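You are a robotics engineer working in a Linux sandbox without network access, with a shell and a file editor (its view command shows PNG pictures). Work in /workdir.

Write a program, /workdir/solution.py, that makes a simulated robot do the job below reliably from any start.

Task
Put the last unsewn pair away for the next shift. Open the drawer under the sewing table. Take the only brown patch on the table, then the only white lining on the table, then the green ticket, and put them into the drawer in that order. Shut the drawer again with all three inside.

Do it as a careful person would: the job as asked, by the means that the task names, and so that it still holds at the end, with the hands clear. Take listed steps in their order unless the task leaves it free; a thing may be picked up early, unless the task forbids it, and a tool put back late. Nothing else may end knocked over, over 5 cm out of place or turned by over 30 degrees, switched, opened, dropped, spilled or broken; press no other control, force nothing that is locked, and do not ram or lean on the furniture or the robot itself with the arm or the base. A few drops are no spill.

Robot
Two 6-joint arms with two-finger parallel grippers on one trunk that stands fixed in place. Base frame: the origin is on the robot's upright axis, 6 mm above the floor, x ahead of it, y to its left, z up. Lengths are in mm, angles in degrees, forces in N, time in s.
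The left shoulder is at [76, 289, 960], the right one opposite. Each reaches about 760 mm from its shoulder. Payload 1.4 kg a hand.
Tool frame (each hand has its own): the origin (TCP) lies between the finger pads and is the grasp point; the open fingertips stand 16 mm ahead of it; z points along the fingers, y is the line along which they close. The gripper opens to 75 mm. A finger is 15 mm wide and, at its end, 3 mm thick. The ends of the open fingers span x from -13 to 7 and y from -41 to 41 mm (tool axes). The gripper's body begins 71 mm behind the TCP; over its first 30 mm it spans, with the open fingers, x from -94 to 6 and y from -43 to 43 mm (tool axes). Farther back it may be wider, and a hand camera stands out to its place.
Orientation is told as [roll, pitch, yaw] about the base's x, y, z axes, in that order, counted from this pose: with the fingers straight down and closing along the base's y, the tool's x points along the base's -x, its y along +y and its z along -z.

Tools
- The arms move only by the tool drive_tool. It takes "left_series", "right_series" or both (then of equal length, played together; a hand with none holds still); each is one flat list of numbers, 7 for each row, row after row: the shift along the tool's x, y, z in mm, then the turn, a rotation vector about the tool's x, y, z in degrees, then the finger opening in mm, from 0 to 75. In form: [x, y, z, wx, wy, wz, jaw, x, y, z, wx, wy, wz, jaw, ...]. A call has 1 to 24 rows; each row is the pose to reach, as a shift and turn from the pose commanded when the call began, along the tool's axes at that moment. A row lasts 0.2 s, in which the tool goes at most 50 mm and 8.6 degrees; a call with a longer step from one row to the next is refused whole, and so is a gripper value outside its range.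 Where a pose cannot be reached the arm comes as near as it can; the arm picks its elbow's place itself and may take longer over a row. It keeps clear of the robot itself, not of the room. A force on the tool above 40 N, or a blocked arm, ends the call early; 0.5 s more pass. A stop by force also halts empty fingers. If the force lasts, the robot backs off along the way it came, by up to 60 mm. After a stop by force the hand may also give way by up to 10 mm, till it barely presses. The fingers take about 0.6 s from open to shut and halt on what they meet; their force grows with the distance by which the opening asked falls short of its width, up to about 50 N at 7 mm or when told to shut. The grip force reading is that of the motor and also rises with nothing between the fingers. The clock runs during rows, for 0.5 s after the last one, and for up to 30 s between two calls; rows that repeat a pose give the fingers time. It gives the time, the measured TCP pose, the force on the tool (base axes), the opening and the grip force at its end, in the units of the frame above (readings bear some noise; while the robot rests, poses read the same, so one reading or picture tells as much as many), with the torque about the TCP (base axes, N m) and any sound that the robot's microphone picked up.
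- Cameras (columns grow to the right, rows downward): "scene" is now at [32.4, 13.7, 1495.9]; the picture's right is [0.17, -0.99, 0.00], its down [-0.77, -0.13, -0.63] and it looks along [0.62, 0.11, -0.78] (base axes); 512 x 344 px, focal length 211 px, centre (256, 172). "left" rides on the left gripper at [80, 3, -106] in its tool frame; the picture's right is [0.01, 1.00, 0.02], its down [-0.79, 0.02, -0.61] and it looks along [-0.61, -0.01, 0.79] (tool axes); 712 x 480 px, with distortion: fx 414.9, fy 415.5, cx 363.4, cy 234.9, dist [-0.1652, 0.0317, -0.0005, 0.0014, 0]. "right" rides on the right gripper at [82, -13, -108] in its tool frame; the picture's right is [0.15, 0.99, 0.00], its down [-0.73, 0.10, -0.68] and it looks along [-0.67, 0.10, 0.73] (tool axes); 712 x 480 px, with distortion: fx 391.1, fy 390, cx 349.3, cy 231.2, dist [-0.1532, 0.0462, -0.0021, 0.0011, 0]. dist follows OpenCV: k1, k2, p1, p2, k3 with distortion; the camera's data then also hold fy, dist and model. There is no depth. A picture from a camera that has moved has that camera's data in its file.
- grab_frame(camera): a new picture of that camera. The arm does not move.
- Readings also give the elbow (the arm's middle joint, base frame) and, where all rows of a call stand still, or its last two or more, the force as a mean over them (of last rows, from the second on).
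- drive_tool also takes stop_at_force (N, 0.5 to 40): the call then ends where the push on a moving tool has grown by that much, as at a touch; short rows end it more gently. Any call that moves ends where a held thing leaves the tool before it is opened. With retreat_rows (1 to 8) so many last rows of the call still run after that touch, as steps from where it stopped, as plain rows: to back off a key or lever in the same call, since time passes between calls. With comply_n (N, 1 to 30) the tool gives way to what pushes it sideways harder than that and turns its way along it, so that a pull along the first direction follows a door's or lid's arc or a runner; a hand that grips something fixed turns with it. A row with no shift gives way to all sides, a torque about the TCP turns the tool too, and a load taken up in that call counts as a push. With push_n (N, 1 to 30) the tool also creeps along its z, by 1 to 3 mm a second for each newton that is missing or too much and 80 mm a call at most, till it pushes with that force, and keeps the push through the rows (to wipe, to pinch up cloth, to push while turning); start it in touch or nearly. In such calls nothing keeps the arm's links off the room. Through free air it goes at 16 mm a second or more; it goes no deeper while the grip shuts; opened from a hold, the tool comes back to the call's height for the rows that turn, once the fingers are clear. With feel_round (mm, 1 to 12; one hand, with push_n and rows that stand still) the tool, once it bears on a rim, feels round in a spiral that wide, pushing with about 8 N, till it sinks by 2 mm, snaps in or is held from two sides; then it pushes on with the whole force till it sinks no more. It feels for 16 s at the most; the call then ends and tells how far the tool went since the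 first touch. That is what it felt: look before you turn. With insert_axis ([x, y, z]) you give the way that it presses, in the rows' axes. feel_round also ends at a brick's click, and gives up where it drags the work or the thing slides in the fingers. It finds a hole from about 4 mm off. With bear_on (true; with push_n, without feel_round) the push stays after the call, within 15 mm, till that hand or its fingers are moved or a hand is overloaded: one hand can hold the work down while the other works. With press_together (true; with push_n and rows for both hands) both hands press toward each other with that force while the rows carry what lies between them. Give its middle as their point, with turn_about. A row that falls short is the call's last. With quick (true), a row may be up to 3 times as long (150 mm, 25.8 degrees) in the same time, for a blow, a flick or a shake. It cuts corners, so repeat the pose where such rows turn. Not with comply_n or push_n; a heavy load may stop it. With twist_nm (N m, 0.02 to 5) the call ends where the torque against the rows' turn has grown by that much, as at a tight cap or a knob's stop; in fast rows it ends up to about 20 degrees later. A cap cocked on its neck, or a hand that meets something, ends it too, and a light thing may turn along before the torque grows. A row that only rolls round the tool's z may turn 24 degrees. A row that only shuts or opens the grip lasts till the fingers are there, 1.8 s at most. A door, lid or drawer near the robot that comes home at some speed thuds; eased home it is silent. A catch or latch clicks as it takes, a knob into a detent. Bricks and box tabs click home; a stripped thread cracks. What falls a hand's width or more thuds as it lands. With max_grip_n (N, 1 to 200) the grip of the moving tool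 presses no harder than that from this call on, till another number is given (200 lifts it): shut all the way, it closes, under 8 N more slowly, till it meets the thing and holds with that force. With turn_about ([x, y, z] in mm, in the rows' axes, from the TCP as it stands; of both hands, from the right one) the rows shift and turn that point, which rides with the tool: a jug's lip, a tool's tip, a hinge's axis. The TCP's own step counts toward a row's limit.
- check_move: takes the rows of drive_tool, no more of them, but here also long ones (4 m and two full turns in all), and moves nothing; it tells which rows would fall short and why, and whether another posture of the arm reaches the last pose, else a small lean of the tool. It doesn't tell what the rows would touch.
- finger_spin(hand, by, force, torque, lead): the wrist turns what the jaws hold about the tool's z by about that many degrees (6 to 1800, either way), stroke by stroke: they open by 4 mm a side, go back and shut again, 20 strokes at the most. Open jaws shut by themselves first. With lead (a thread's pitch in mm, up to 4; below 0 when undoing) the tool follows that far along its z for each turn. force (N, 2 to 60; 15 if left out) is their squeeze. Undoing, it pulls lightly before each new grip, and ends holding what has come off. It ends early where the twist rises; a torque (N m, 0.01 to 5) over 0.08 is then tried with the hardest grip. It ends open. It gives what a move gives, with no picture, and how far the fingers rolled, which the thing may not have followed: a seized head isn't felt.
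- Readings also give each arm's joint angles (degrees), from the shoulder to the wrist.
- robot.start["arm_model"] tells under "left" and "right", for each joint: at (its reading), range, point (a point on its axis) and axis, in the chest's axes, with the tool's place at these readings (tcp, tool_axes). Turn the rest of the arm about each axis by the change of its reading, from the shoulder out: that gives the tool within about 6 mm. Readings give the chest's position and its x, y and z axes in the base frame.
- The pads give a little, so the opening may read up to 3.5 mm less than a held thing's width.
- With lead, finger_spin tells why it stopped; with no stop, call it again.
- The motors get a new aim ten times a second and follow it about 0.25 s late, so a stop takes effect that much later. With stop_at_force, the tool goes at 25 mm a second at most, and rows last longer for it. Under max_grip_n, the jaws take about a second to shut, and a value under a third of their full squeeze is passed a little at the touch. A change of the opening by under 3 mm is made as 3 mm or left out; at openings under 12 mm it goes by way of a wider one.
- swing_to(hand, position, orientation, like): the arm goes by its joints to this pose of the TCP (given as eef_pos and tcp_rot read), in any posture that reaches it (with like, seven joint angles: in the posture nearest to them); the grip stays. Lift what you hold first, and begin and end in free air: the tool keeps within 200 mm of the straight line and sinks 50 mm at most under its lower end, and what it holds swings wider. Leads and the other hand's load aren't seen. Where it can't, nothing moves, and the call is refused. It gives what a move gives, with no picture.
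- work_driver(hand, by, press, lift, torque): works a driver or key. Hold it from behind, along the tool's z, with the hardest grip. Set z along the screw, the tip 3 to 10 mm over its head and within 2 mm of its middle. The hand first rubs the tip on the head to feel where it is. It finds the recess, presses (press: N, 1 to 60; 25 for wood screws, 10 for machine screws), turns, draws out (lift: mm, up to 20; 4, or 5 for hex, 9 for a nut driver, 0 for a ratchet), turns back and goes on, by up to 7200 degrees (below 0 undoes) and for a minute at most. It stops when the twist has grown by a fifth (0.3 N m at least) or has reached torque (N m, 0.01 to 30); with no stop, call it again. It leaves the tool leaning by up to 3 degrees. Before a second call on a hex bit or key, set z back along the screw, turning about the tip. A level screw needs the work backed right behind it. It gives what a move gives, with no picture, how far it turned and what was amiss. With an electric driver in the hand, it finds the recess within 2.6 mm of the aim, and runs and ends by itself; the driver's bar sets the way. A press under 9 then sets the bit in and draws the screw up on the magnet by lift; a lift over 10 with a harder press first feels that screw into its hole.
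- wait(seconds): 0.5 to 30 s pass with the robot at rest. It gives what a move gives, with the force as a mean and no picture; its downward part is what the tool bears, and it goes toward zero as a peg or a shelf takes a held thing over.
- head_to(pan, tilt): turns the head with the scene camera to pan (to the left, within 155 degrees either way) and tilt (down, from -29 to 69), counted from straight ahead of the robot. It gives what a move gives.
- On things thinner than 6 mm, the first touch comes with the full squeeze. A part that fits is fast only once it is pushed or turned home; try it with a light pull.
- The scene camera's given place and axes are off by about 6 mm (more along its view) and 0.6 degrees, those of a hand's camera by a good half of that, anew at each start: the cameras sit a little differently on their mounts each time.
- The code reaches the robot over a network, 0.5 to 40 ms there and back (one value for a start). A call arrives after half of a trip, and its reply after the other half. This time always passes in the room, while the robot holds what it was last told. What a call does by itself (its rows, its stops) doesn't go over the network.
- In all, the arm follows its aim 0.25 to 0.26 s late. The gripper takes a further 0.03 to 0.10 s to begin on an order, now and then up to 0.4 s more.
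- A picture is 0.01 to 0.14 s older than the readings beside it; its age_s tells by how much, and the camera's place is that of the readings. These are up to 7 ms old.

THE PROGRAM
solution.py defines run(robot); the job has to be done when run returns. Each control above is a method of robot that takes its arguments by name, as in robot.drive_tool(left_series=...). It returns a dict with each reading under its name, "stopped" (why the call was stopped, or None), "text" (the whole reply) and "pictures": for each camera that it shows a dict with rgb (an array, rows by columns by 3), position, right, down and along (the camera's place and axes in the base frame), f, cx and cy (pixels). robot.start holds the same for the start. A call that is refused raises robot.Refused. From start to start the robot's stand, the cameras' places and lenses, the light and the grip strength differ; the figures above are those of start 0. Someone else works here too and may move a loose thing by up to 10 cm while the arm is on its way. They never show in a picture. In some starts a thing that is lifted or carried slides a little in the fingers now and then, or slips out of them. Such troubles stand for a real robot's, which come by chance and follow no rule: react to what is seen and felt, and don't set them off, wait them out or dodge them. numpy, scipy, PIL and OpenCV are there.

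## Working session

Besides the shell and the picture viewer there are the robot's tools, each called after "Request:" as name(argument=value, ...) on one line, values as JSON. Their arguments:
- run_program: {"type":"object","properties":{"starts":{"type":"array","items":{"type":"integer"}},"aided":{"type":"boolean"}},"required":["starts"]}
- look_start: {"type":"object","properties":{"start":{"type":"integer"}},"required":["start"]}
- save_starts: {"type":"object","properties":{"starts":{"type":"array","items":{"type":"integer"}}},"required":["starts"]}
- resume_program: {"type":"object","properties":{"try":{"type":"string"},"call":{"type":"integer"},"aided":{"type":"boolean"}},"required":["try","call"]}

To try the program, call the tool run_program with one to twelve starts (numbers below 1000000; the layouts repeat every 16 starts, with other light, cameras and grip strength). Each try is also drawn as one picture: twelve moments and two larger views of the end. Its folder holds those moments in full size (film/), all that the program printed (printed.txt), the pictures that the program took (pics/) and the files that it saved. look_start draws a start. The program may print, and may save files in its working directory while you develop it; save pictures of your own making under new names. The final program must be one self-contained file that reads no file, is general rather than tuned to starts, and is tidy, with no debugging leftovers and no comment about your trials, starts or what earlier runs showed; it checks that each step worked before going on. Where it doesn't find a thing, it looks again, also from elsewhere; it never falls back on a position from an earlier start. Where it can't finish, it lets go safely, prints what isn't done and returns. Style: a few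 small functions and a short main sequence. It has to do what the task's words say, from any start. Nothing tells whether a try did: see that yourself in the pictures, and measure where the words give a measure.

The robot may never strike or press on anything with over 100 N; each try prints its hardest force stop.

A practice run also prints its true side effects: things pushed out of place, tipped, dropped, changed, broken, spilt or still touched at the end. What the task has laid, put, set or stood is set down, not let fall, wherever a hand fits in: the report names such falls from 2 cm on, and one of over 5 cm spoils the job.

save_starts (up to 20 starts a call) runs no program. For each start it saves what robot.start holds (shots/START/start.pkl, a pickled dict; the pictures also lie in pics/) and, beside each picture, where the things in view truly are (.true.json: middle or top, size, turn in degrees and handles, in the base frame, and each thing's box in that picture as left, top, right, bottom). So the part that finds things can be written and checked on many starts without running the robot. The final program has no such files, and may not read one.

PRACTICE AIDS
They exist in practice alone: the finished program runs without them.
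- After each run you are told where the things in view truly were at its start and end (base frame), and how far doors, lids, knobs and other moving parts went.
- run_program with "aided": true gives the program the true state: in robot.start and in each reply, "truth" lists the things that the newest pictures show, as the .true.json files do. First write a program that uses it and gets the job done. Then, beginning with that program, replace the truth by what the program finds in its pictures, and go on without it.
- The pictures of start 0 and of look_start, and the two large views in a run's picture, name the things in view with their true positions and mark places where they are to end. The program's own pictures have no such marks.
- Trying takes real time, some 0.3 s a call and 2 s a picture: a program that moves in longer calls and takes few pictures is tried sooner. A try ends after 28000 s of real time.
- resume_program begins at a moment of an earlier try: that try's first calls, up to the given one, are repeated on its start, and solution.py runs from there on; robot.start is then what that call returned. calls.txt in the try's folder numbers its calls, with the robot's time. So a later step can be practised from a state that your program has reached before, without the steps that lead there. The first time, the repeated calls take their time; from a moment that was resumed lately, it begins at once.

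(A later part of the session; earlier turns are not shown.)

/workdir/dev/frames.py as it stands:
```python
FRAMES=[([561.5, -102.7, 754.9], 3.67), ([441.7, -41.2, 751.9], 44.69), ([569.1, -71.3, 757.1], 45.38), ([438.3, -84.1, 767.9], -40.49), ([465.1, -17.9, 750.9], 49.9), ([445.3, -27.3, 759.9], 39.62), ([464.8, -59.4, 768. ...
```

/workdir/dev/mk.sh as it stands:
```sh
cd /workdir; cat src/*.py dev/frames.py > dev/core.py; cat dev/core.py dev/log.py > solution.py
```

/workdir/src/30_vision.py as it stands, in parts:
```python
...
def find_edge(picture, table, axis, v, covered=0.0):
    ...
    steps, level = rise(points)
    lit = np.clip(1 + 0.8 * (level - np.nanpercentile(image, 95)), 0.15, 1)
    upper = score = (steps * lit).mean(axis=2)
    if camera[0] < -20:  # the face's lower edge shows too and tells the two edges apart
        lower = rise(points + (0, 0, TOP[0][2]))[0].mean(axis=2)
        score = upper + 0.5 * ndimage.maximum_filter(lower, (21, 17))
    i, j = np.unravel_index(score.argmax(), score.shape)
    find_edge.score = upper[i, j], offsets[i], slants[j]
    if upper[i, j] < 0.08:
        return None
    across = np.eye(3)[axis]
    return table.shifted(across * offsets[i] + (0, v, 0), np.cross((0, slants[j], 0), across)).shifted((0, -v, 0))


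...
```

View /workdir/dev/o.png

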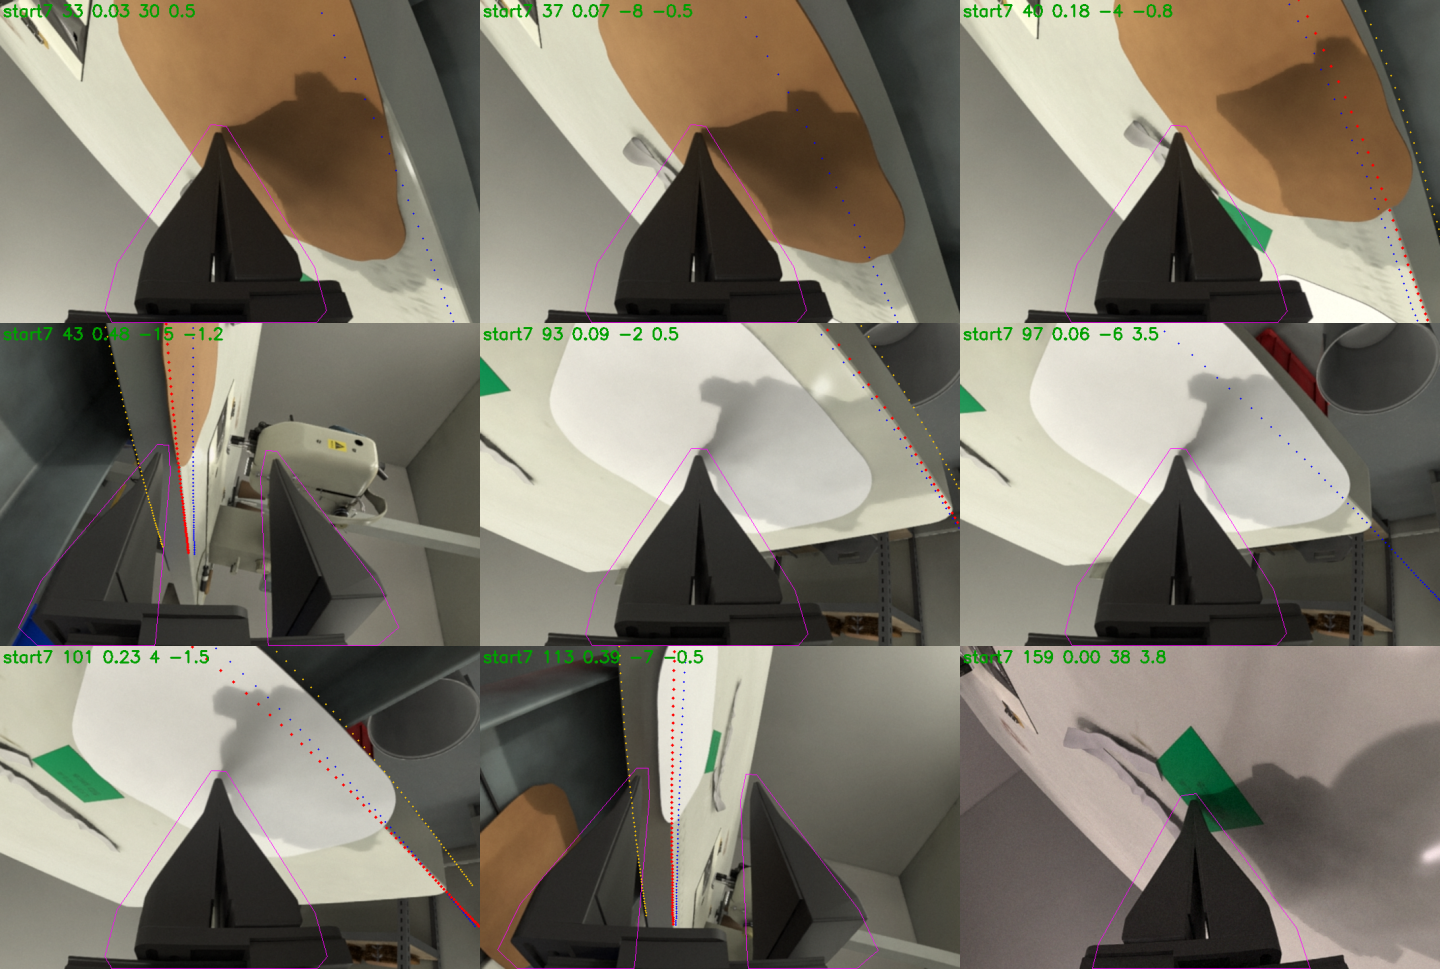

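```bash
cd /workdir && sed -i 's/if upper\[i, j\] < 0.08:/if upper[i, j] < 0.065:/' src/30_vision.py && sh dev/mk.sh
```

```text
(no output)
```

Request:
run_program(starts=[0,3,6,8], aided=true)

```text
start 0: the program ran to its end; ended at 228 s after 173 calls; force stops 1, the hardest at 116 N; side effects: none; picture: runs/009_start0/film.png
truly, at the start (base frame, mm): table drawer middle [726.0, -92.0, 659.0], slid to 0.0 (shut 0.0, open 230.0); brown patch middle [639.0, -218.0, 755.0], its own corners [[592.0, -144.0, 755.0], [575.0, -278.0, 755.0], [687.0, -292.0, 755.0], [704.0, -157.0, 755.0]], 100% lying open; white lining middle [626.0, 72.0, 755.0], its own corners [[570.0, 136.0, 755.0], [573.0, 5.0, 755.0], [686.0, 13.0, 755.0], [678.0, 139.0, 755.0]], 100% lying open; green bundle ticket middle [688.0, -63.0, 755.0], its own corners [[682.0, -28.0, 755.0], [651.0, -69.0, 755.0], [694.0, -98.0, 755.0], [725.0, -56.0, 755.0]], 100% lying open; upper tension knob middle [695.0, -435.0, 979.0], turned to -0.0 degrees (shut -180.0, open 180.0); needle bar middle [765.0, -380.0, 831.0], slid to 0.0 (shut -1.0, open 32.0); bobbin slide plate middle [763.0, -340.0, 755.0], slid to 0.0 (shut 0.0, open 50.0); foot pressure knob middle [787.0, -376.0, 1026.0], turned to 0.0 degrees (shut -180.0, open 180.0); presser foot middle [777.0, -379.0, 796.0], slid to 12.0 (shut 0.0, open 12.0); grey tie strip middle [749.0, -102.0, 756.0], its own corners [[691.0, -100.0, 755.0], [802.0, 6.0, 755.0], [813.0, -3.0, 755.0], [703.0, -94.0, 755.0]], 100% lying open
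truly, at the end (base frame, mm): table drawer middle [513.0, -106.0, 659.0], slid to 213.3 (shut 0.0, open 230.0); brown patch middle [530.0, -98.0, 649.0], its own corners [[497.0, -17.0, 648.0], [457.0, -143.0, 657.0], [561.0, -180.0, 647.0], [604.0, -52.0, 647.0]], 100% lying open; drawer under the table top [477.0, -108.0, 647.0], turned -86.0 degrees; white lining middle [626.0, 72.0, 755.0], its own corners [[570.0, 136.0, 755.0], [573.0, 5.0, 755.0], [686.0, 13.0, 755.0], [678.0, 139.0, 755.0]], 100% lying open; green bundle ticket middle [711.0, -55.0, 755.0], its own corners [[707.0, -19.0, 755.0], [673.0, -59.0, 755.0], [714.0, -90.0, 755.0], [748.0, -50.0, 755.0]], 100% lying open
truly, parts that move: table drawer slides from 0 (shut) to 230 (open) mm: 0 at the start, 0 to 213.3 on the way, 213.3 at the end; upper tension knob turns from -180 (shut) to 180 (open) degrees: -0 at the start, -0 to -0 on the way, -0 at the end; needle bar slides from -1 (shut) to 32 (open) mm: 0 at the start, 0 to 0 on the way, 0 at the end; bobbin slide plate slides from 0 (shut) to 50 (open) mm: 0 at the start, 0 to 0 on the way, 0 at the end; foot pressure knob turns from -180 (shut) to 180 (open) degrees: 0 at the start, 0 to 0 on the way, 0 at the end; presser foot slides from 0 (shut) to 12 (open) mm: 12 at the start, 12 to 12 on the way, 12 at the end; stitch length dial turns from -90 (shut) to 90 (open) degrees: -30 at the start, -30 to -30 on the way, -30 at the end; reverse lever turns from 0 (shut) to 25 (open) degrees: -0 at the start, -0 to -0 on the way, -0 at the end
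Stopped: the right arm was stopped on its way. Not done: put the green ticket in, shut the drawer.

start 3: the program ran to its end; ended at 235 s after 174 calls; force stops 0; side effects: none; picture: runs/009_start3/film.png
truly, at the start (base frame, mm): table drawer middle [538.0, -169.0, 672.0], slid to 33.2 (shut 0.0, open 230.0); brown patch middle [414.0, -221.0, 768.0], its own corners [[432.0, -135.0, 768.0], [326.0, -219.0, 768.0], [396.0, -307.0, 768.0], [502.0, -222.0, 768.0]], 100% lying open; white lining middle [606.0, -4.0, 768.0], its own corners [[611.0, 81.0, 768.0], [522.0, -15.0, 768.0], [609.0, -88.0, 768.0], [691.0, 7.0, 768.0]], 100% lying open; green bundle ticket middle [557.0, -144.0, 768.0], its own corners [[577.0, -114.0, 768.0], [526.0, -123.0, 768.0], [537.0, -173.0, 768.0], [588.0, -165.0, 768.0]], 100% lying open; upper tension knob middle [302.0, -415.0, 992.0], turned to -0.0 degrees (shut -180.0, open 180.0); main tension knob middle [309.0, -414.0, 877.0], turned to 0.0 degrees (shut -180.0, open 180.0); white tailor chalk middle [414.0, -154.0, 663.0], turned -131.0 degrees; bobbin slide plate middle [417.0, -394.0, 768.0], slid to 0.0 (shut 0.0, open 50.0); grey tie strip middle [574.0, -215.0, 769.0], its own corners [[533.0, -173.0, 768.0], [687.0, -174.0, 768.0], [688.0, -188.0, 768.0], [546.0, -177.0, 768.0]], 100% lying open; presser foot middle [400.0, -433.0, 809.0], slid to 12.0 (shut 0.0, open 12.0); silver bobbin middle [465.0, -80.0, 665.0], turned -71.0 degrees; feed dog middle [391.0, -425.0, 766.0], slid to 0.0 (shut -5.0, open 5.0); silver bobbin middle [491.0, -50.0, 665.0], turned -101.0 degrees; silver bobbin middle [517.0, -19.0, 665.0], turned -131.0 degrees; gold bobbin middle [551.0, -49.0,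 665.0], turned -131.0 degrees
truly, at the end (base frame, mm): table drawer middle [563.0, -191.0, 672.0], slid to 0.1 (shut 0.0, open 230.0); brown patch middle [558.0, -170.0, 665.0], its own corners [[583.0, -86.0, 668.0], [471.0, -161.0, 670.0], [533.0, -254.0, 661.0], [646.0, -179.0, 660.0]], 100% lying open; white lining middle [607.0, -3.0, 768.0], its own corners [[613.0, 82.0, 768.0], [522.0, -13.0, 768.0], [609.0, -88.0, 768.0], [691.0, 7.0, 768.0]], 100% lying open; green bundle ticket middle [553.0, -202.0, 666.0], its own corners [[588.0, -196.0, 662.0], [549.0, -167.0, 676.0], [518.0, -207.0, 668.0], [559.0, -238.0, 662.0]], 100% lying open; winder latch middle [255.0, -598.0, 1030.0], turned to 0.0 degrees (shut 0.0, open 22.0); gold bobbin middle [269.0, -579.0, 1032.0], turned -131.0 degrees; bobbin winder spindle middle [269.0, -579.0, 1027.0], turned to 0.0 degrees (shut 0.0, open 360.0); slower key middle [86.0, -646.0, 982.0], slid to -0.0 (shut 0.0, open 2.0); faster key middle [67.0, -667.0, 982.0], slid to -0.0 (shut 0.0, open 2.0); counter reset key middle [49.0, -688.0, 982.0], slid to -0.0 (shut 0.0, open 2.0); stitch length dial middle [137.0, -616.0, 908.0], turned to -30.0 degrees (shut -90.0, open 90.0); upper tension knob middle [302.0, -415.0, 992.0], turned to -0.0 degrees (shut -180.0, open 180.0); lamp key middle [49.0, -688.0, 946.0], slid to -0.0 (shut 0.0, open 2.0); handwheel middle [113.0, -749.0, 964.0], turned to -0.0 degrees (shut 0.0, open 360.0); foot pressure knob middle [409.0, -437.0, 1039.0], turned to 0.0 degrees (shut -180.0, open 180.0); reverse lever middle [116.0, -626.0, 841.0], turned to -0.0 degrees (shut 0.0, open 25.0)
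truly, parts that move: table drawer slides from 0 (shut) to 230 (open) mm: 33.2 at the start, -0 to 211 on the way, 0.1 at the end; upper tension knob turns from -180 (shut) to 180 (open) degrees: -0 at the start, -0 to -0 on the way, -0 at the end; main tension knob turns from -180 (shut) to 180 (open) degrees: 0 at the start, 0 to 0 on the way, 0 at the end; bobbin slide plate slides from 0 (shut) to 50 (open) mm: 0 at the start, 0 to 0 on the way, 0 at the end; presser foot slides from 0 (shut) to 12 (open) mm: 12 at the start, 12 to 12 on the way, 12 at the end; feed dog slides from -5 (shut) to 5 (open) mm: 0 at the start, 0 to 0 on the way, 0 at the end; winder latch turns from 0 (shut) to 22 (open) degrees: 0 at the start, 0 to 0 on the way, 0 at the end; foot pressure knob turns from -180 (shut) to 180 (open) degrees: 0 at the start, 0 to 0 on the way, 0 at the end
The patch, the lining and the ticket lie in the shut drawer.

start 6: the program ran to its end; ended at 182 s after 151 calls; force stops 0; side effects: none; picture: runs/009_start6/film.png
truly, at the start (base frame, mm): table drawer middle [556.0, 31.0, 672.0], slid to 36.3 (shut 0.0, open 230.0); brown patch middle [599.0, -95.0, 769.0], its own corners [[515.0, -71.0, 769.0], [591.0, -183.0, 769.0], [684.0, -119.0, 769.0], [608.0, -7.0, 769.0]], 100% lying open; white lining middle [398.0, 114.0, 769.0], its own corners [[314.0, 126.0, 769.0], [402.0, 29.0, 769.0], [482.0, 110.0, 769.0], [394.0, 199.0, 769.0]], 100% lying open; green bundle ticket middle [534.0, 54.0, 769.0], its own corners [[506.0, 76.0, 769.0], [510.0, 24.0, 769.0], [561.0, 32.0, 769.0], [557.0, 83.0, 769.0]], 100% lying open; silver bobbin middle [404.0, 21.0, 666.0], turned -45.0 degrees; silver bobbin middle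 [432.0, -7.0, 666.0], turned -15.0 degrees; grey tie strip middle [606.0, 65.0, 770.0], its own corners [[561.0, 28.0, 769.0], [574.0, 181.0, 769.0], [588.0, 181.0, 769.0], [566.0, 41.0, 769.0]], 100% lying open; silver bobbin middle [461.0, -35.0, 666.0], turned 15.0 degrees
truly, at the end (base frame, mm): table drawer middle [581.0, 57.0, 672.0], slid to 0.0 (shut 0.0, open 230.0); brown patch middle [577.0, 21.0, 666.0], its own corners [[491.0, 36.0, 674.0], [578.0, -66.0, 668.0], [663.0, 7.0, 661.0], [575.0, 109.0, 661.0]], 100% lying open; white lining middle [398.0, 114.0, 769.0], its own corners [[314.0, 126.0, 769.0], [402.0, 29.0, 769.0], [482.0, 110.0, 769.0], [394.0, 199.0, 769.0]], 100% lying open; green bundle ticket middle [582.0, 35.0, 667.0], its own corners [[555.0, 58.0, 667.0], [559.0, 7.0, 674.0], [610.0, 13.0, 667.0], [606.0, 64.0, 663.0]], 100% lying open
truly, parts that move: table drawer slides from 0 (shut) to 230 (open) mm: 36.3 at the start, -0 to 198.7 on the way, 0 at the end; bobbin slide plate slides from 0 (shut) to 50 (open) mm: 0 at the start, 0 to 0 on the way, 0 at the end; main tension knob turns from -180 (shut) to 180 (open) degrees: 0 at the start, 0 to 0 on the way, 0 at the end; needle bar slides from -1 (shut) to 32 (open) mm: 0 at the start, 0 to 0 on the way, 0 at the end; presser foot slides from 0 (shut) to 12 (open) mm: 12 at the start, 12 to 12 on the way, 12 at the end; foot pressure knob turns from -180 (shut) to 180 (open) degrees: 0 at the start, 0 to 0 on the way, 0 at the end; stitch length dial turns from -90 (shut) to 90 (open) degrees: -30 at the start, -30 to -30 on the way, -30 at the end; feed dog slides from -5 (shut) to 5 (open) mm: 0 at the start, 0 to 0 on the way, 0 at the end
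The patch, the lining and the ticket lie in the shut drawer.

start 8: the program ran to its end; ended at 210 s after 158 calls; force stops 0; side effects: none; picture: runs/009_start8/film.png
truly, at the start (base frame, mm): table drawer middle [636.0, -51.0, 668.0], slid to 0.0 (shut 0.0, open 230.0); brown patch middle [541.0, -170.0, 765.0], its own corners [[499.0, -92.0, 765.0], [472.0, -225.0, 765.0], [582.0, -247.0, 765.0], [609.0, -114.0, 765.0]], 100% lying open; white lining middle [549.0, 120.0, 764.0], its own corners [[498.0, 189.0, 764.0], [491.0, 57.0, 764.0], [605.0, 57.0, 764.0], [606.0, 183.0, 764.0]], 100% lying open; green bundle ticket middle [601.0, -19.0, 764.0], its own corners [[597.0, 17.0, 764.0], [563.0, -23.0, 764.0], [604.0, -54.0, 764.0], [638.0, -15.0, 764.0]], 100% lying open; upper tension knob middle [580.0, -390.0, 989.0], turned to -0.0 degrees (shut -180.0, open 180.0); thread take-up lever middle [606.0, -350.0, 996.0], turned to 0.0 degrees (shut -2.0, open 58.0); grey tie strip middle [659.0, -62.0, 766.0], its own corners [[601.0, -56.0, 765.0], [719.0, 41.0, 765.0], [729.0, 32.0, 765.0], [614.0, -51.0, 765.0]], 100% lying open; foot pressure knob middle [676.0, -338.0, 1036.0], turned to 0.0 degrees (shut -180.0, open 180.0); needle bar middle [654.0, -341.0, 840.0], slid to 0.0 (shut -1.0, open 32.0)
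truly, at the end (base frame, mm): table drawer middle [636.0, -51.0, 668.0], slid to 0.0 (shut 0.0, open 230.0); brown patch middle [626.0, -57.0, 661.0], its own corners [[582.0, 19.0, 667.0], [561.0, -115.0, 664.0], [671.0, -132.0, 657.0], [692.0, 2.0, 657.0]], 100% lying open; white lining middle [549.0, 120.0, 764.0], its own corners [[498.0, 189.0, 764.0], [491.0, 57.0, 764.0], [605.0, 57.0, 764.0], [606.0, 183.0, 764.0]], 100% lying open; green bundle ticket middle [607.0, -81.0, 665.0], its own corners [[593.0, -49.0, 664.0], [573.0, -95.0, 674.0], [620.0, -114.0, 664.0], [641.0, -67.0, 660.0]], 100% lying open; slower key middle [562.0, -706.0, 978.0], slid to -0.0 (shut 0.0, open 2.0)
truly, parts that move: table drawer slides from 0 (shut) to 230 (open) mm: 0 at the start, 0 to 178.9 on the way, 0 at the end; upper tension knob turns from -180 (shut) to 180 (open) degrees: -0 at the start, -0 to -0 on the way, -0 at the end; thread take-up lever turns from -2 (shut) to 58 (open) degrees: 0 at the start, 0 to 0 on the way, 0 at the end; foot pressure knob turns from -180 (shut) to 180 (open) degrees: 0 at the start, 0 to 0 on the way, 0 at the end; needle bar slides from -1 (shut) to 32 (open) mm: 0 at the start, 0 to 0 on the way, 0 at the end; bobbin slide plate slides from 0 (shut) to 50 (open) mm: 0 at the start, 0 to 0 on the way, 0 at the end; feed dog slides from -5 (shut) to 5 (open) mm: 0 at the start, 0 to 0 on the way, 0 at the end; presser foot slides from 0 (shut) to 12 (open) mm: 12 at the start, 12 to 12 on the way, 12 at the end
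The patch, the lining and the ticket lie in the shut drawer.
```

```bash
cd /workdir; cut -c1-250 runs/009_start0/log.txt | grep -v -e 'touch/shift' -e ' PIC ' | tail -150
```

```text
54 75.5 take/reach r [ -55.6 -108.4  -12.7] aim [ 1 -1 -3] [ 18 -15 -90] F [-1  0  6] w 55.7 0
55 76.2 take/reach/shift r [ -54.4 -109.9  -16.4] aim [ 0 -1 -2] [ 18 -15 -90] F [-1  0  2] w 55.7 0
56 77.3 take/reach r [ -21.6 -108.3  -12. ] aim [ 0 -1 -4] [ 18 -15 -89] F [-2 -1  3] w 55.7 0
57 78.1 take/reach/shift r [ -22.  -108.7  -14.8] aim [ 0 -2 -5] [ 18 -15 -90] F [-1  1  5] w 55.7 0
66 85.0 take r [   3.2 -111.9  -20.4] aim [2 3 5] [ 19 -16 -91] F [ 3  0 -3] w 55.7 0
67 86.3 take/grip r [   3.7 -110.9  -18.8] aim [2 2 3] [ 19 -16 -90] F [1 0 0] w 1.7 50
    TRUE brown patch [  46.2 -100.5    1.1] top 9 1.0 [ 25 -15   0] [ -24 -131   -9] [  64 -186    0] [126 -65   0]
69 87.4 lay r [ -17.9 -110.5  -17.6] aim [1 1 7] [ 19 -15 -91] F [ 1  0 -1] w 1.7 50
70 90.0 lay r [-48.6 -17.4 -23.8] aim [2 2 5] [ 28 -15 -90] F [ 1 -1 -4] w 1.7 50
71 92.5 lay r [-88.3 -12.7 -99.6] aim [-3 -3 -7] [ 69 -15 -90] F [-5 -3  4] w 1.7 50
72 93.2 lay/reach r [-88.  -13.1 -99.5] aim [-4 -2 -7] [ 69 -15 -90] F [-3 -2  3] w 1.7 50
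73 93.9 lay/reach/shift r [ -89.1  -13.6 -104.3] aim [-6 -4 -9] [ 69 -15 -90] F [1 1 2] w 1.7 50
74 95.0 lay/grip r [ -84.1  -14.2 -101.4] aim [-11  -4 -12] [ 67 -15 -90] F [1 1 2] w 35.6 0
    TRUE brown patch [ -31.1    6.7 -105.9] top -92 1.0 [ -59   90 -108] [-106  -34  -93] [  -5  -77 -108] [  46   48 -108]
76 96.6 lay r [-115.8  -15.   -99.2] aim [-1 -1 -2] [ 80 -15 -90] F [-2 -2  2] w 35.6 0
77 98.5 lay r [-80.1 -17.2 -18.3] aim [4 2 8] [ 81 -16 -90] F [ 0  1 -2] w 35.6 0
78 102.7 use/park/travel r [-320.2 -461.4  304.4] aim [-1  1  4] [ 78 -22  39] F [ 0  0 -2] w 35.6 0
79 104.2 use/park/travel r [-448.6 -443.7  364.3] aim [1 2 2] [ 82 -31  75] F [-1  2 -5] w 35.6 0
    TRUE drawer 213.3
    TRUE brown patch [ -31.1    6.7 -105.9] top -98 1.0 [ -59   90 -107] [-107  -34  -98] [  -5  -77 -108] [  46   48 -108]
    TRUE white lining [ 75.6 170.2   0.1] top 0 1.0 [ 24 238   0] [ 18 107   0] [132 107   0] [132 234   0]
    TRUE green bundle ticket [128.8  31.5   0.1] top 0 1.0 [125  67   0] [91 28  0] [133  -4   0] [166  36   0]
      > find_pull 212.0 0.95 [-226.5    0.   -82. ]
      > in_drawer brown patch True
    TRUE drawer 213.3
    TRUE brown patch [ -31.1    6.7 -105.9] top -98 1.0 [ -59   90 -107] [-107  -34  -98] [  -5  -77 -108] [  46   48 -108]
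    TRUE white lining [ 75.6 170.2   0.1] top 0 1.0 [ 24 238   0] [ 18 107   0] [132 107   0] [132 234   0]
    TRUE green bundle ticket [128.8  31.5   0.1] top 0 1.0 [125  67   0] [91 28  0] [133  -4   0] [166  36   0]
      > find_pull 212.0 0.96 [-226.5    0.   -82. ]
      > in_drawer white lining True
    TRUE drawer 213.3
    TRUE brown patch [ -31.1    6.7 -105.9] top -98 1.0 [ -59   90 -107] [-107  -34  -98] [  -5  -77 -108] [  46   48 -108]
    TRUE white lining [ 75.6 170.2   0.1] top 0 1.0 [ 24 238   0] [ 18 107   0] [132 107   0] [132 234   0]
    TRUE green bundle ticket [128.8  31.5   0.1] top 0 1.0 [125  67   0] [91 28  0] [133  -4   0] [166  36   0]
      > find_pull 212.0 0.96 [-226.5    0.   -82. ]
      > in_drawer green ticket False
      > outline green ticket [98.  4.] [162.  60.] mid [130.  32.]
      > choose the table's edge right [ 35  12   0 -90 -70  50] room 27
      > choose the piece right [45 15 50] room 30
83 109.1 slide_to_edge/press_on/travel r [  29.6 -315.7  256.5] aim [ 4  0 -3] [50 -9 52] F [-4  1 -1] w 0.0 39
84 112.0 slide_to_edge/press_on/travel r [131.9  37.   75.4] aim [ -2   0 -11] [44 15 50] F [3 1 2] w 0.0 39
    TRUE green bundle ticket [128.8  31.5   0.1] top 0 1.0 [125  67   0] [91 28  0] [133  -4   0] [166  36   0]
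      > outline green ticket [94. -6.] [158.  56.] mid [126.  25.]
86 113.2 slide_to_edge/press_on r [130.6  35.   42.8] aim [ -3  -2 -12] [44 15 50] F [4 2 1] w 0.0 39
87 114.0 slide_to_edge/press_on/shift r [127.2  32.9  35.3] aim [-2 -1 -8] [45 15 50] F [0 1 2] w 0.0 39
96 120.4 slide_to_edge/shift r [132.8  34.3  -1.9] aim [ -7  -3 -15] [43 15 50] F [-1  0  1] w 0.0 39
    TRUE green bundle ticket [134.9  33.1   0.1] top 0 1.0 [133  68   0] [98 31  0] [138  -2   0] [172  36   0]
      > find_edge  0.01 30 1.2 None
      > outline green ticket NONE
98 121.7 slide_to_edge/relax r [133.3  34.8  -1.4] aim [ 0 -1 -1] [43 15 50] F [ 2  1 -1] w 0.0 39
99 123.3 slide_to_edge/shift r [131.2  35.   22.6] aim [ 5 -1 15] [44 15 50] F [-4  0 -2] w 0.0 39
    TRUE green bundle ticket [133.9  33.2   0.1] top 0 1.0 [130  69   0] [96 30  0] [137  -2   0] [171  37   0]
      > find_edge  0.01 28 -6.0 None
      > outline green ticket [102.  -4.] [162.  58.] mid [132.  27.]
101 127.8 use/park/travel r [-109.9 -451.   296.1] aim [-4  2  2] [ 55 -21  56] F [ 5 -4  3] w 0.0 38
102 130.7 use/park/travel r [-444.9 -444.5  368. ] aim [-3  2 -2] [ 82 -31  74] F [ 2 -2  5] w 0.0 38
    TRUE drawer 213.3
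    TRUE brown patch [ -31.1    6.7 -105.9] top -98 1.0 [ -59   90 -107] [-107  -34  -98] [  -5  -77 -108] [  46   48 -108]
    TRUE white lining [ 75.6 170.2   0.1] top 0 1.0 [ 24 238   0] [ 18 107   0] [132 107   0] [132 234   0]
    TRUE green bundle ticket [133.9  33.2   0.1] top 0 1.0 [130  69   0] [96 30  0] [137  -2   0] [171  37   0]
      > find_pull 212.0 0.95 [-226.5    0.   -82. ]
      > in_drawer green ticket False
      > outline green ticket [102.   6.] [166.  62.] mid [134.  34.]
      > choose the table's edge right [ 35  12   0 -90 -70  50] room 27
      > choose the piece right [45 15 50] room 30
104 135.4 slide_to_edge/press_on/travel r [  33.6 -316.3  255.5] aim [ 4  0 -1] [50 -9 53] F [-8  4 -4] w 0.0 38
105 138.4 slide_to_edge/press_on/travel r [137.3  38.1  74.6] aim [ -3   1 -12] [44 15 50] F [3 0 2] w 0.0 38
    TRUE green bundle ticket [133.9  33.2   0.1] top 0 1.0 [130  69   0] [96 30  0] [137  -2   0] [171  37   0]
      > outline green ticket [98. -4.] [164.  58.] mid [131.  27.]
107 139.6 slide_to_edge/press_on r [135.3  35.8  40.1] aim [ -3  -1 -11] [44 15 50] F [-3  0  2] w 0.0 38
108 140.3 slide_to_edge/press_on/shift r [131.8  35.1  33.2] aim [-2  0 -8] [45 15 50] F [1 1 2] w 0.0 39
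117 146.8 slide_to_edge/shift r [137.3  37.1  -2.2] aim [ -8  -2 -18] [43 15 50] F [-4 -1  3] w 0.0 38
    TRUE green bundle ticket [139.   34.9   0.1] top 0 1.0 [137  70   0] [102  32   0] [141   0   0] [177  37   0]
      > find_edge  0.01 31 0.8 None
      > outline green ticket NONE
119 148.1 slide_to_edge/relax r [137.5  37.5  -1.4] aim [ 0  0 -1] [43 15 50] F [ 2  1 -1] w 0.0 39
120 149.7 slide_to_edge/shift r [135.8  37.2  23.4] aim [ 4  0 14] [44 15 50] F [ 3  1 -2] w 0.0 39
    TRUE green bundle ticket [138.   34.9   0.1] top 0 1.0 [135  70   0] [101  31   0] [141   0   0] [175  38   0]
      > find_edge  0.01 33 -8.5 None
      > outline green ticket [106.  -4.] [168.  60.] mid [137.  28.]
122 154.2 use/park/travel r [-231.1 -213.   365.9] aim [-1  0  0] [58 -5  9] F [-1  2 -3] w 0.0 38
123 158.2 use/park/travel r [-446.9 -441.9  365.7] aim [-1  0  0] [ 82 -31  75] F [ 1 -3  6] w 0.0 38
    TRUE drawer 213.3
    TRUE brown patch [ -31.1    6.7 -105.9] top -98 1.0 [ -59   90 -107] [-107  -34  -98] [  -5  -77 -108] [  46   48 -108]
    TRUE white lining [ 75.6 170.2   0.1] top 0 1.0 [ 24 238   0] [ 18 107   0] [132 107   0] [132 234   0]
    TRUE green bundle ticket [138.   34.9   0.1] top 0 1.0 [135  70   0] [101  31   0] [141   0   0] [175  38   0]
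      > find_pull 212.0 0.95 [-226.5    0.   -82. ]
      > in_drawer green ticket False
      > outline green ticket [108.   6.] [170.  64.] mid [139.  35.]
      > choose the table's edge right [ 35  12   0 -90 -70  50] room 27
      > choose the piece right [45 15 50] room 30
125 162.9 slide_to_edge/press_on/travel r [  39.3 -317.2  260.3] aim [ 3 -1 -4] [49 -9 52] F [-5  2 -1] w 0.0 39
126 165.8 slide_to_edge/press_on/travel r [142.   38.5  75.1] aim [ -3   1 -13] [44 15 50] F [3 0 2] w 0.0 39
    TRUE green bundle ticket [138.   34.9   0.1] top 0 1.0 [135  70   0] [101  31   0] [141   0   0] [175  38   0]
      > outline green ticket [104.  -2.] [168.  60.] mid [136.  29.]
128 167.1 slide_to_edge/press_on r [140.1  36.5  41.3] aim [ -3   0 -12] [44 15 50] F [0 0 2] w 0.0 39
129 167.8 slide_to_edge/press_on/shift r [137.9  36.5  34.8] aim [ -3   1 -10] [44 15 50] F [1 0 2] w 0.0 39
138 174.3 slide_to_edge/shift r [143.1  38.1  -2.4] aim [ -8  -1 -20] [43 15 50] F [-6 -2  4] w 0.0 38
    TRUE green bundle ticket [144.1  36.5   0.1] top 0 1.0 [142  72   0] [107  35   0] [146   1   0] [181  38   0]
      > find_edge  0.01 31 2.5 None
      > outline green ticket NONE
140 175.6 slide_to_edge/relax r [144.5  38.8  -1.1] aim [-1 -1 -1] [42 15 51] F [10  2 -2] w 0.0 39
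141 177.2 slide_to_edge/shift r [141.6  37.2  22. ] aim [ 5  1 16] [44 15 50] F [-1  0 -3] w 0.0 39
    TRUE green bundle ticket [144.1  36.5   0.1] top 0 1.0 [142  72   0] [107  34   0] [146   1   0] [182  39   0]
      > find_edge  0.00 39 7.0 None
      > outline green ticket [112.  -2.] [174.  62.] mid [143.  30.]
143 181.8 use/park/travel r [-228.9 -213.6  367.4] aim [-3  1 -1] [58 -6  9] F [4 0 3] w 0.0 38
144 185.7 use/park/travel r [-446.7 -441.9  365.7] aim [-1  0  0] [ 82 -31  75] F [ 1 -4  5] w 0.0 38
    TRUE drawer 213.3
    TRUE brown patch [ -31.1    6.7 -105.9] top -98 1.0 [ -59   90 -107] [-107  -34  -98] [  -5  -77 -108] [  46   48 -108]
    TRUE white lining [ 75.6 170.2   0.1] top 0 1.0 [ 24 238   0] [ 18 107   0] [132 107   0] [132 234   0]
    TRUE green bundle ticket [144.1  36.5   0.1] top 0 1.0 [142  72   0] [107  34   0] [146   1   0] [182  39   0]
      > find_pull 212.0 0.96 [-226.5    0.   -82. ]
      > in_drawer green ticket False
      > outline green ticket [114.  10.] [178.  64.] mid [146.  37.]
      > choose the table's edge right [ 35  12   0 -90 -70  50] room 27
      > choose the piece right [45 15 65] room 26
146 190.5 slide_to_edge/press_on/travel r [  42.  -316.   258.1] aim [ 6 -1 -3] [49 -9 62] F [-11   4  -3] w 0.0 39
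147 193.4 slide_to_edge/press_on/travel r [149.4  40.3  73.9] aim [ -3   2 -12] [44 15 65] F [-3 -1  3] w 0.0 38
    TRUE green bundle ticket [144.1  36.5   0.1] top 0 1.0 [142  72   0] [107  34   0] [146   1   0] [182  39   0]
      > outline green ticket [110.   0.] [176.  66.] mid [143.  33.]
149 194.6 slide_to_edge/press_on r [147.2  38.8  40.2] aim [ -3   1 -11] [44 15 65] F [7 1 2] w 0.0 39
150 195.3 slide_to_edge/press_on/shift r [143.9  39.   33.2] aim [-2  2 -8] [45 15 65] F [2 0 2] w 0.0 38
159 201.8 slide_to_edge/shift r [151.4  41.8  -4.1] aim [-10  -1 -23] [42 15 65] F [-8 -2  4] w 0.0 39
    TRUE green bundle ticket [153.2  38.    0.1] top 0 1.0 [153  74   0] [115  37   0] [153   3   0] [190  39   0]
      > find_edge  0.00 40 -8.2 None
      > outline green ticket NONE
161 203.3 slide_to_edge/relax r [153.3  41.7  -3.4] aim [-2  0 -1] [42 15 66] F [-7 -1  1] w 0.0 39
162 204.8 slide_to_edge/shift r [150.   40.8  18.7] aim [ 4  1 17] [44 15 65] F [-5 -1 -1] w 0.0 38
    TRUE green bundle ticket [152.2  38.    0.1] top 0 1.0 [151  74   0] [114  36   0] [153   3   0] [189  41   0]
      > find_edge  0.00 39 -9.2 None
      > outline green ticket [122.   0.] [180.  66.] mid [151.  33.]
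164 209.4 use/park/travel r [-230.2 -214.6  366.6] aim [-2  1 -1] [58 -6  9] F [2 2 1] w 0.0 39
165 213.4 use/park/travel r [-446.2 -442.1  365.6] aim [-2  0  0] [ 82 -31  74] F [ 0 -3  5] w 0.0 39
    TRUE drawer 213.3
    TRUE brown patch [ -31.1    6.7 -105.9] top -98 1.0 [ -59   90 -107] [-107  -34  -98] [  -5  -77 -108] [  46   48 -108]
    TRUE white lining [ 75.6 170.2   0.1] top 0 1.0 [ 24 238   0] [ 18 107   0] [132 107   0] [132 234   0]
    TRUE green bundle ticket [152.2  38.    0.1] top 0 1.0 [151  74   0] [114  36   0] [153   3   0] [189  41   0]
      > find_pull 212.0 0.96 [-226.5    0.   -82. ]
      > in_drawer green ticket False
      > outline green ticket [122.  12.] [184.  66.] mid [153.  39.]
      > choose the table's edge right [ 35  12   0 -90 -70  50] room 27
      > choose the piece right [45 15 65] room 12
167 218.2 slide_to_edge/press_on/travel r [  47.9 -341.6  227.6] aim [ 4  1 -4] [ 50 -11  62] F [-1  1  1] w 0.0 39
168 219.8 slide_to_edge/press_on/travel r [ 117.1 -228.4  176.3] aim [  36  272 -115] [48 -3 63] F [-5  1 -2] w 0.0 0 !! stops so far: 1, the hardest at 116 N stopped in row 6 (right hand): the force on the tool passed its limit at 116 N (the reading
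169 220.5 let_go/relax r [ 117.1 -228.5  176.4] aim [0 0 0] [48 -3 63] F [-4  1 -1] w 0.0 0 !! stops so far: 1, the hardest at 116 N
170 221.6 let_go/grip r [ 118.1 -228.2  176.8] aim [-1  0  0] [47 -3 63] F [ 3 -1  1] w 30.0 0 !! stops so far: 1, the hardest at 116 N
171 222.9 let_go/shift r [  88.4 -226.9  209. ] aim [-5  1  4] [47 -3 63] F [ 9 -1  2] w 30.0 0 !! stops so far: 1, the hardest at 116 N
172 227.2 use/park/travel r [-420.8 -460.4  359.7] aim [-2  6  3] [ 79 -31  73] F [ 2 -4  4] w 30.0 0 !! stops so far: 1, the hardest at 116 N
173 227.9 use/park/travel r [-445.8 -447.9  363.6] aim [-2  6  2] [ 81 -32  75] F [ 1 -1  2] w 30.0 0 !! stops so far: 1, the hardest at 116 N
```

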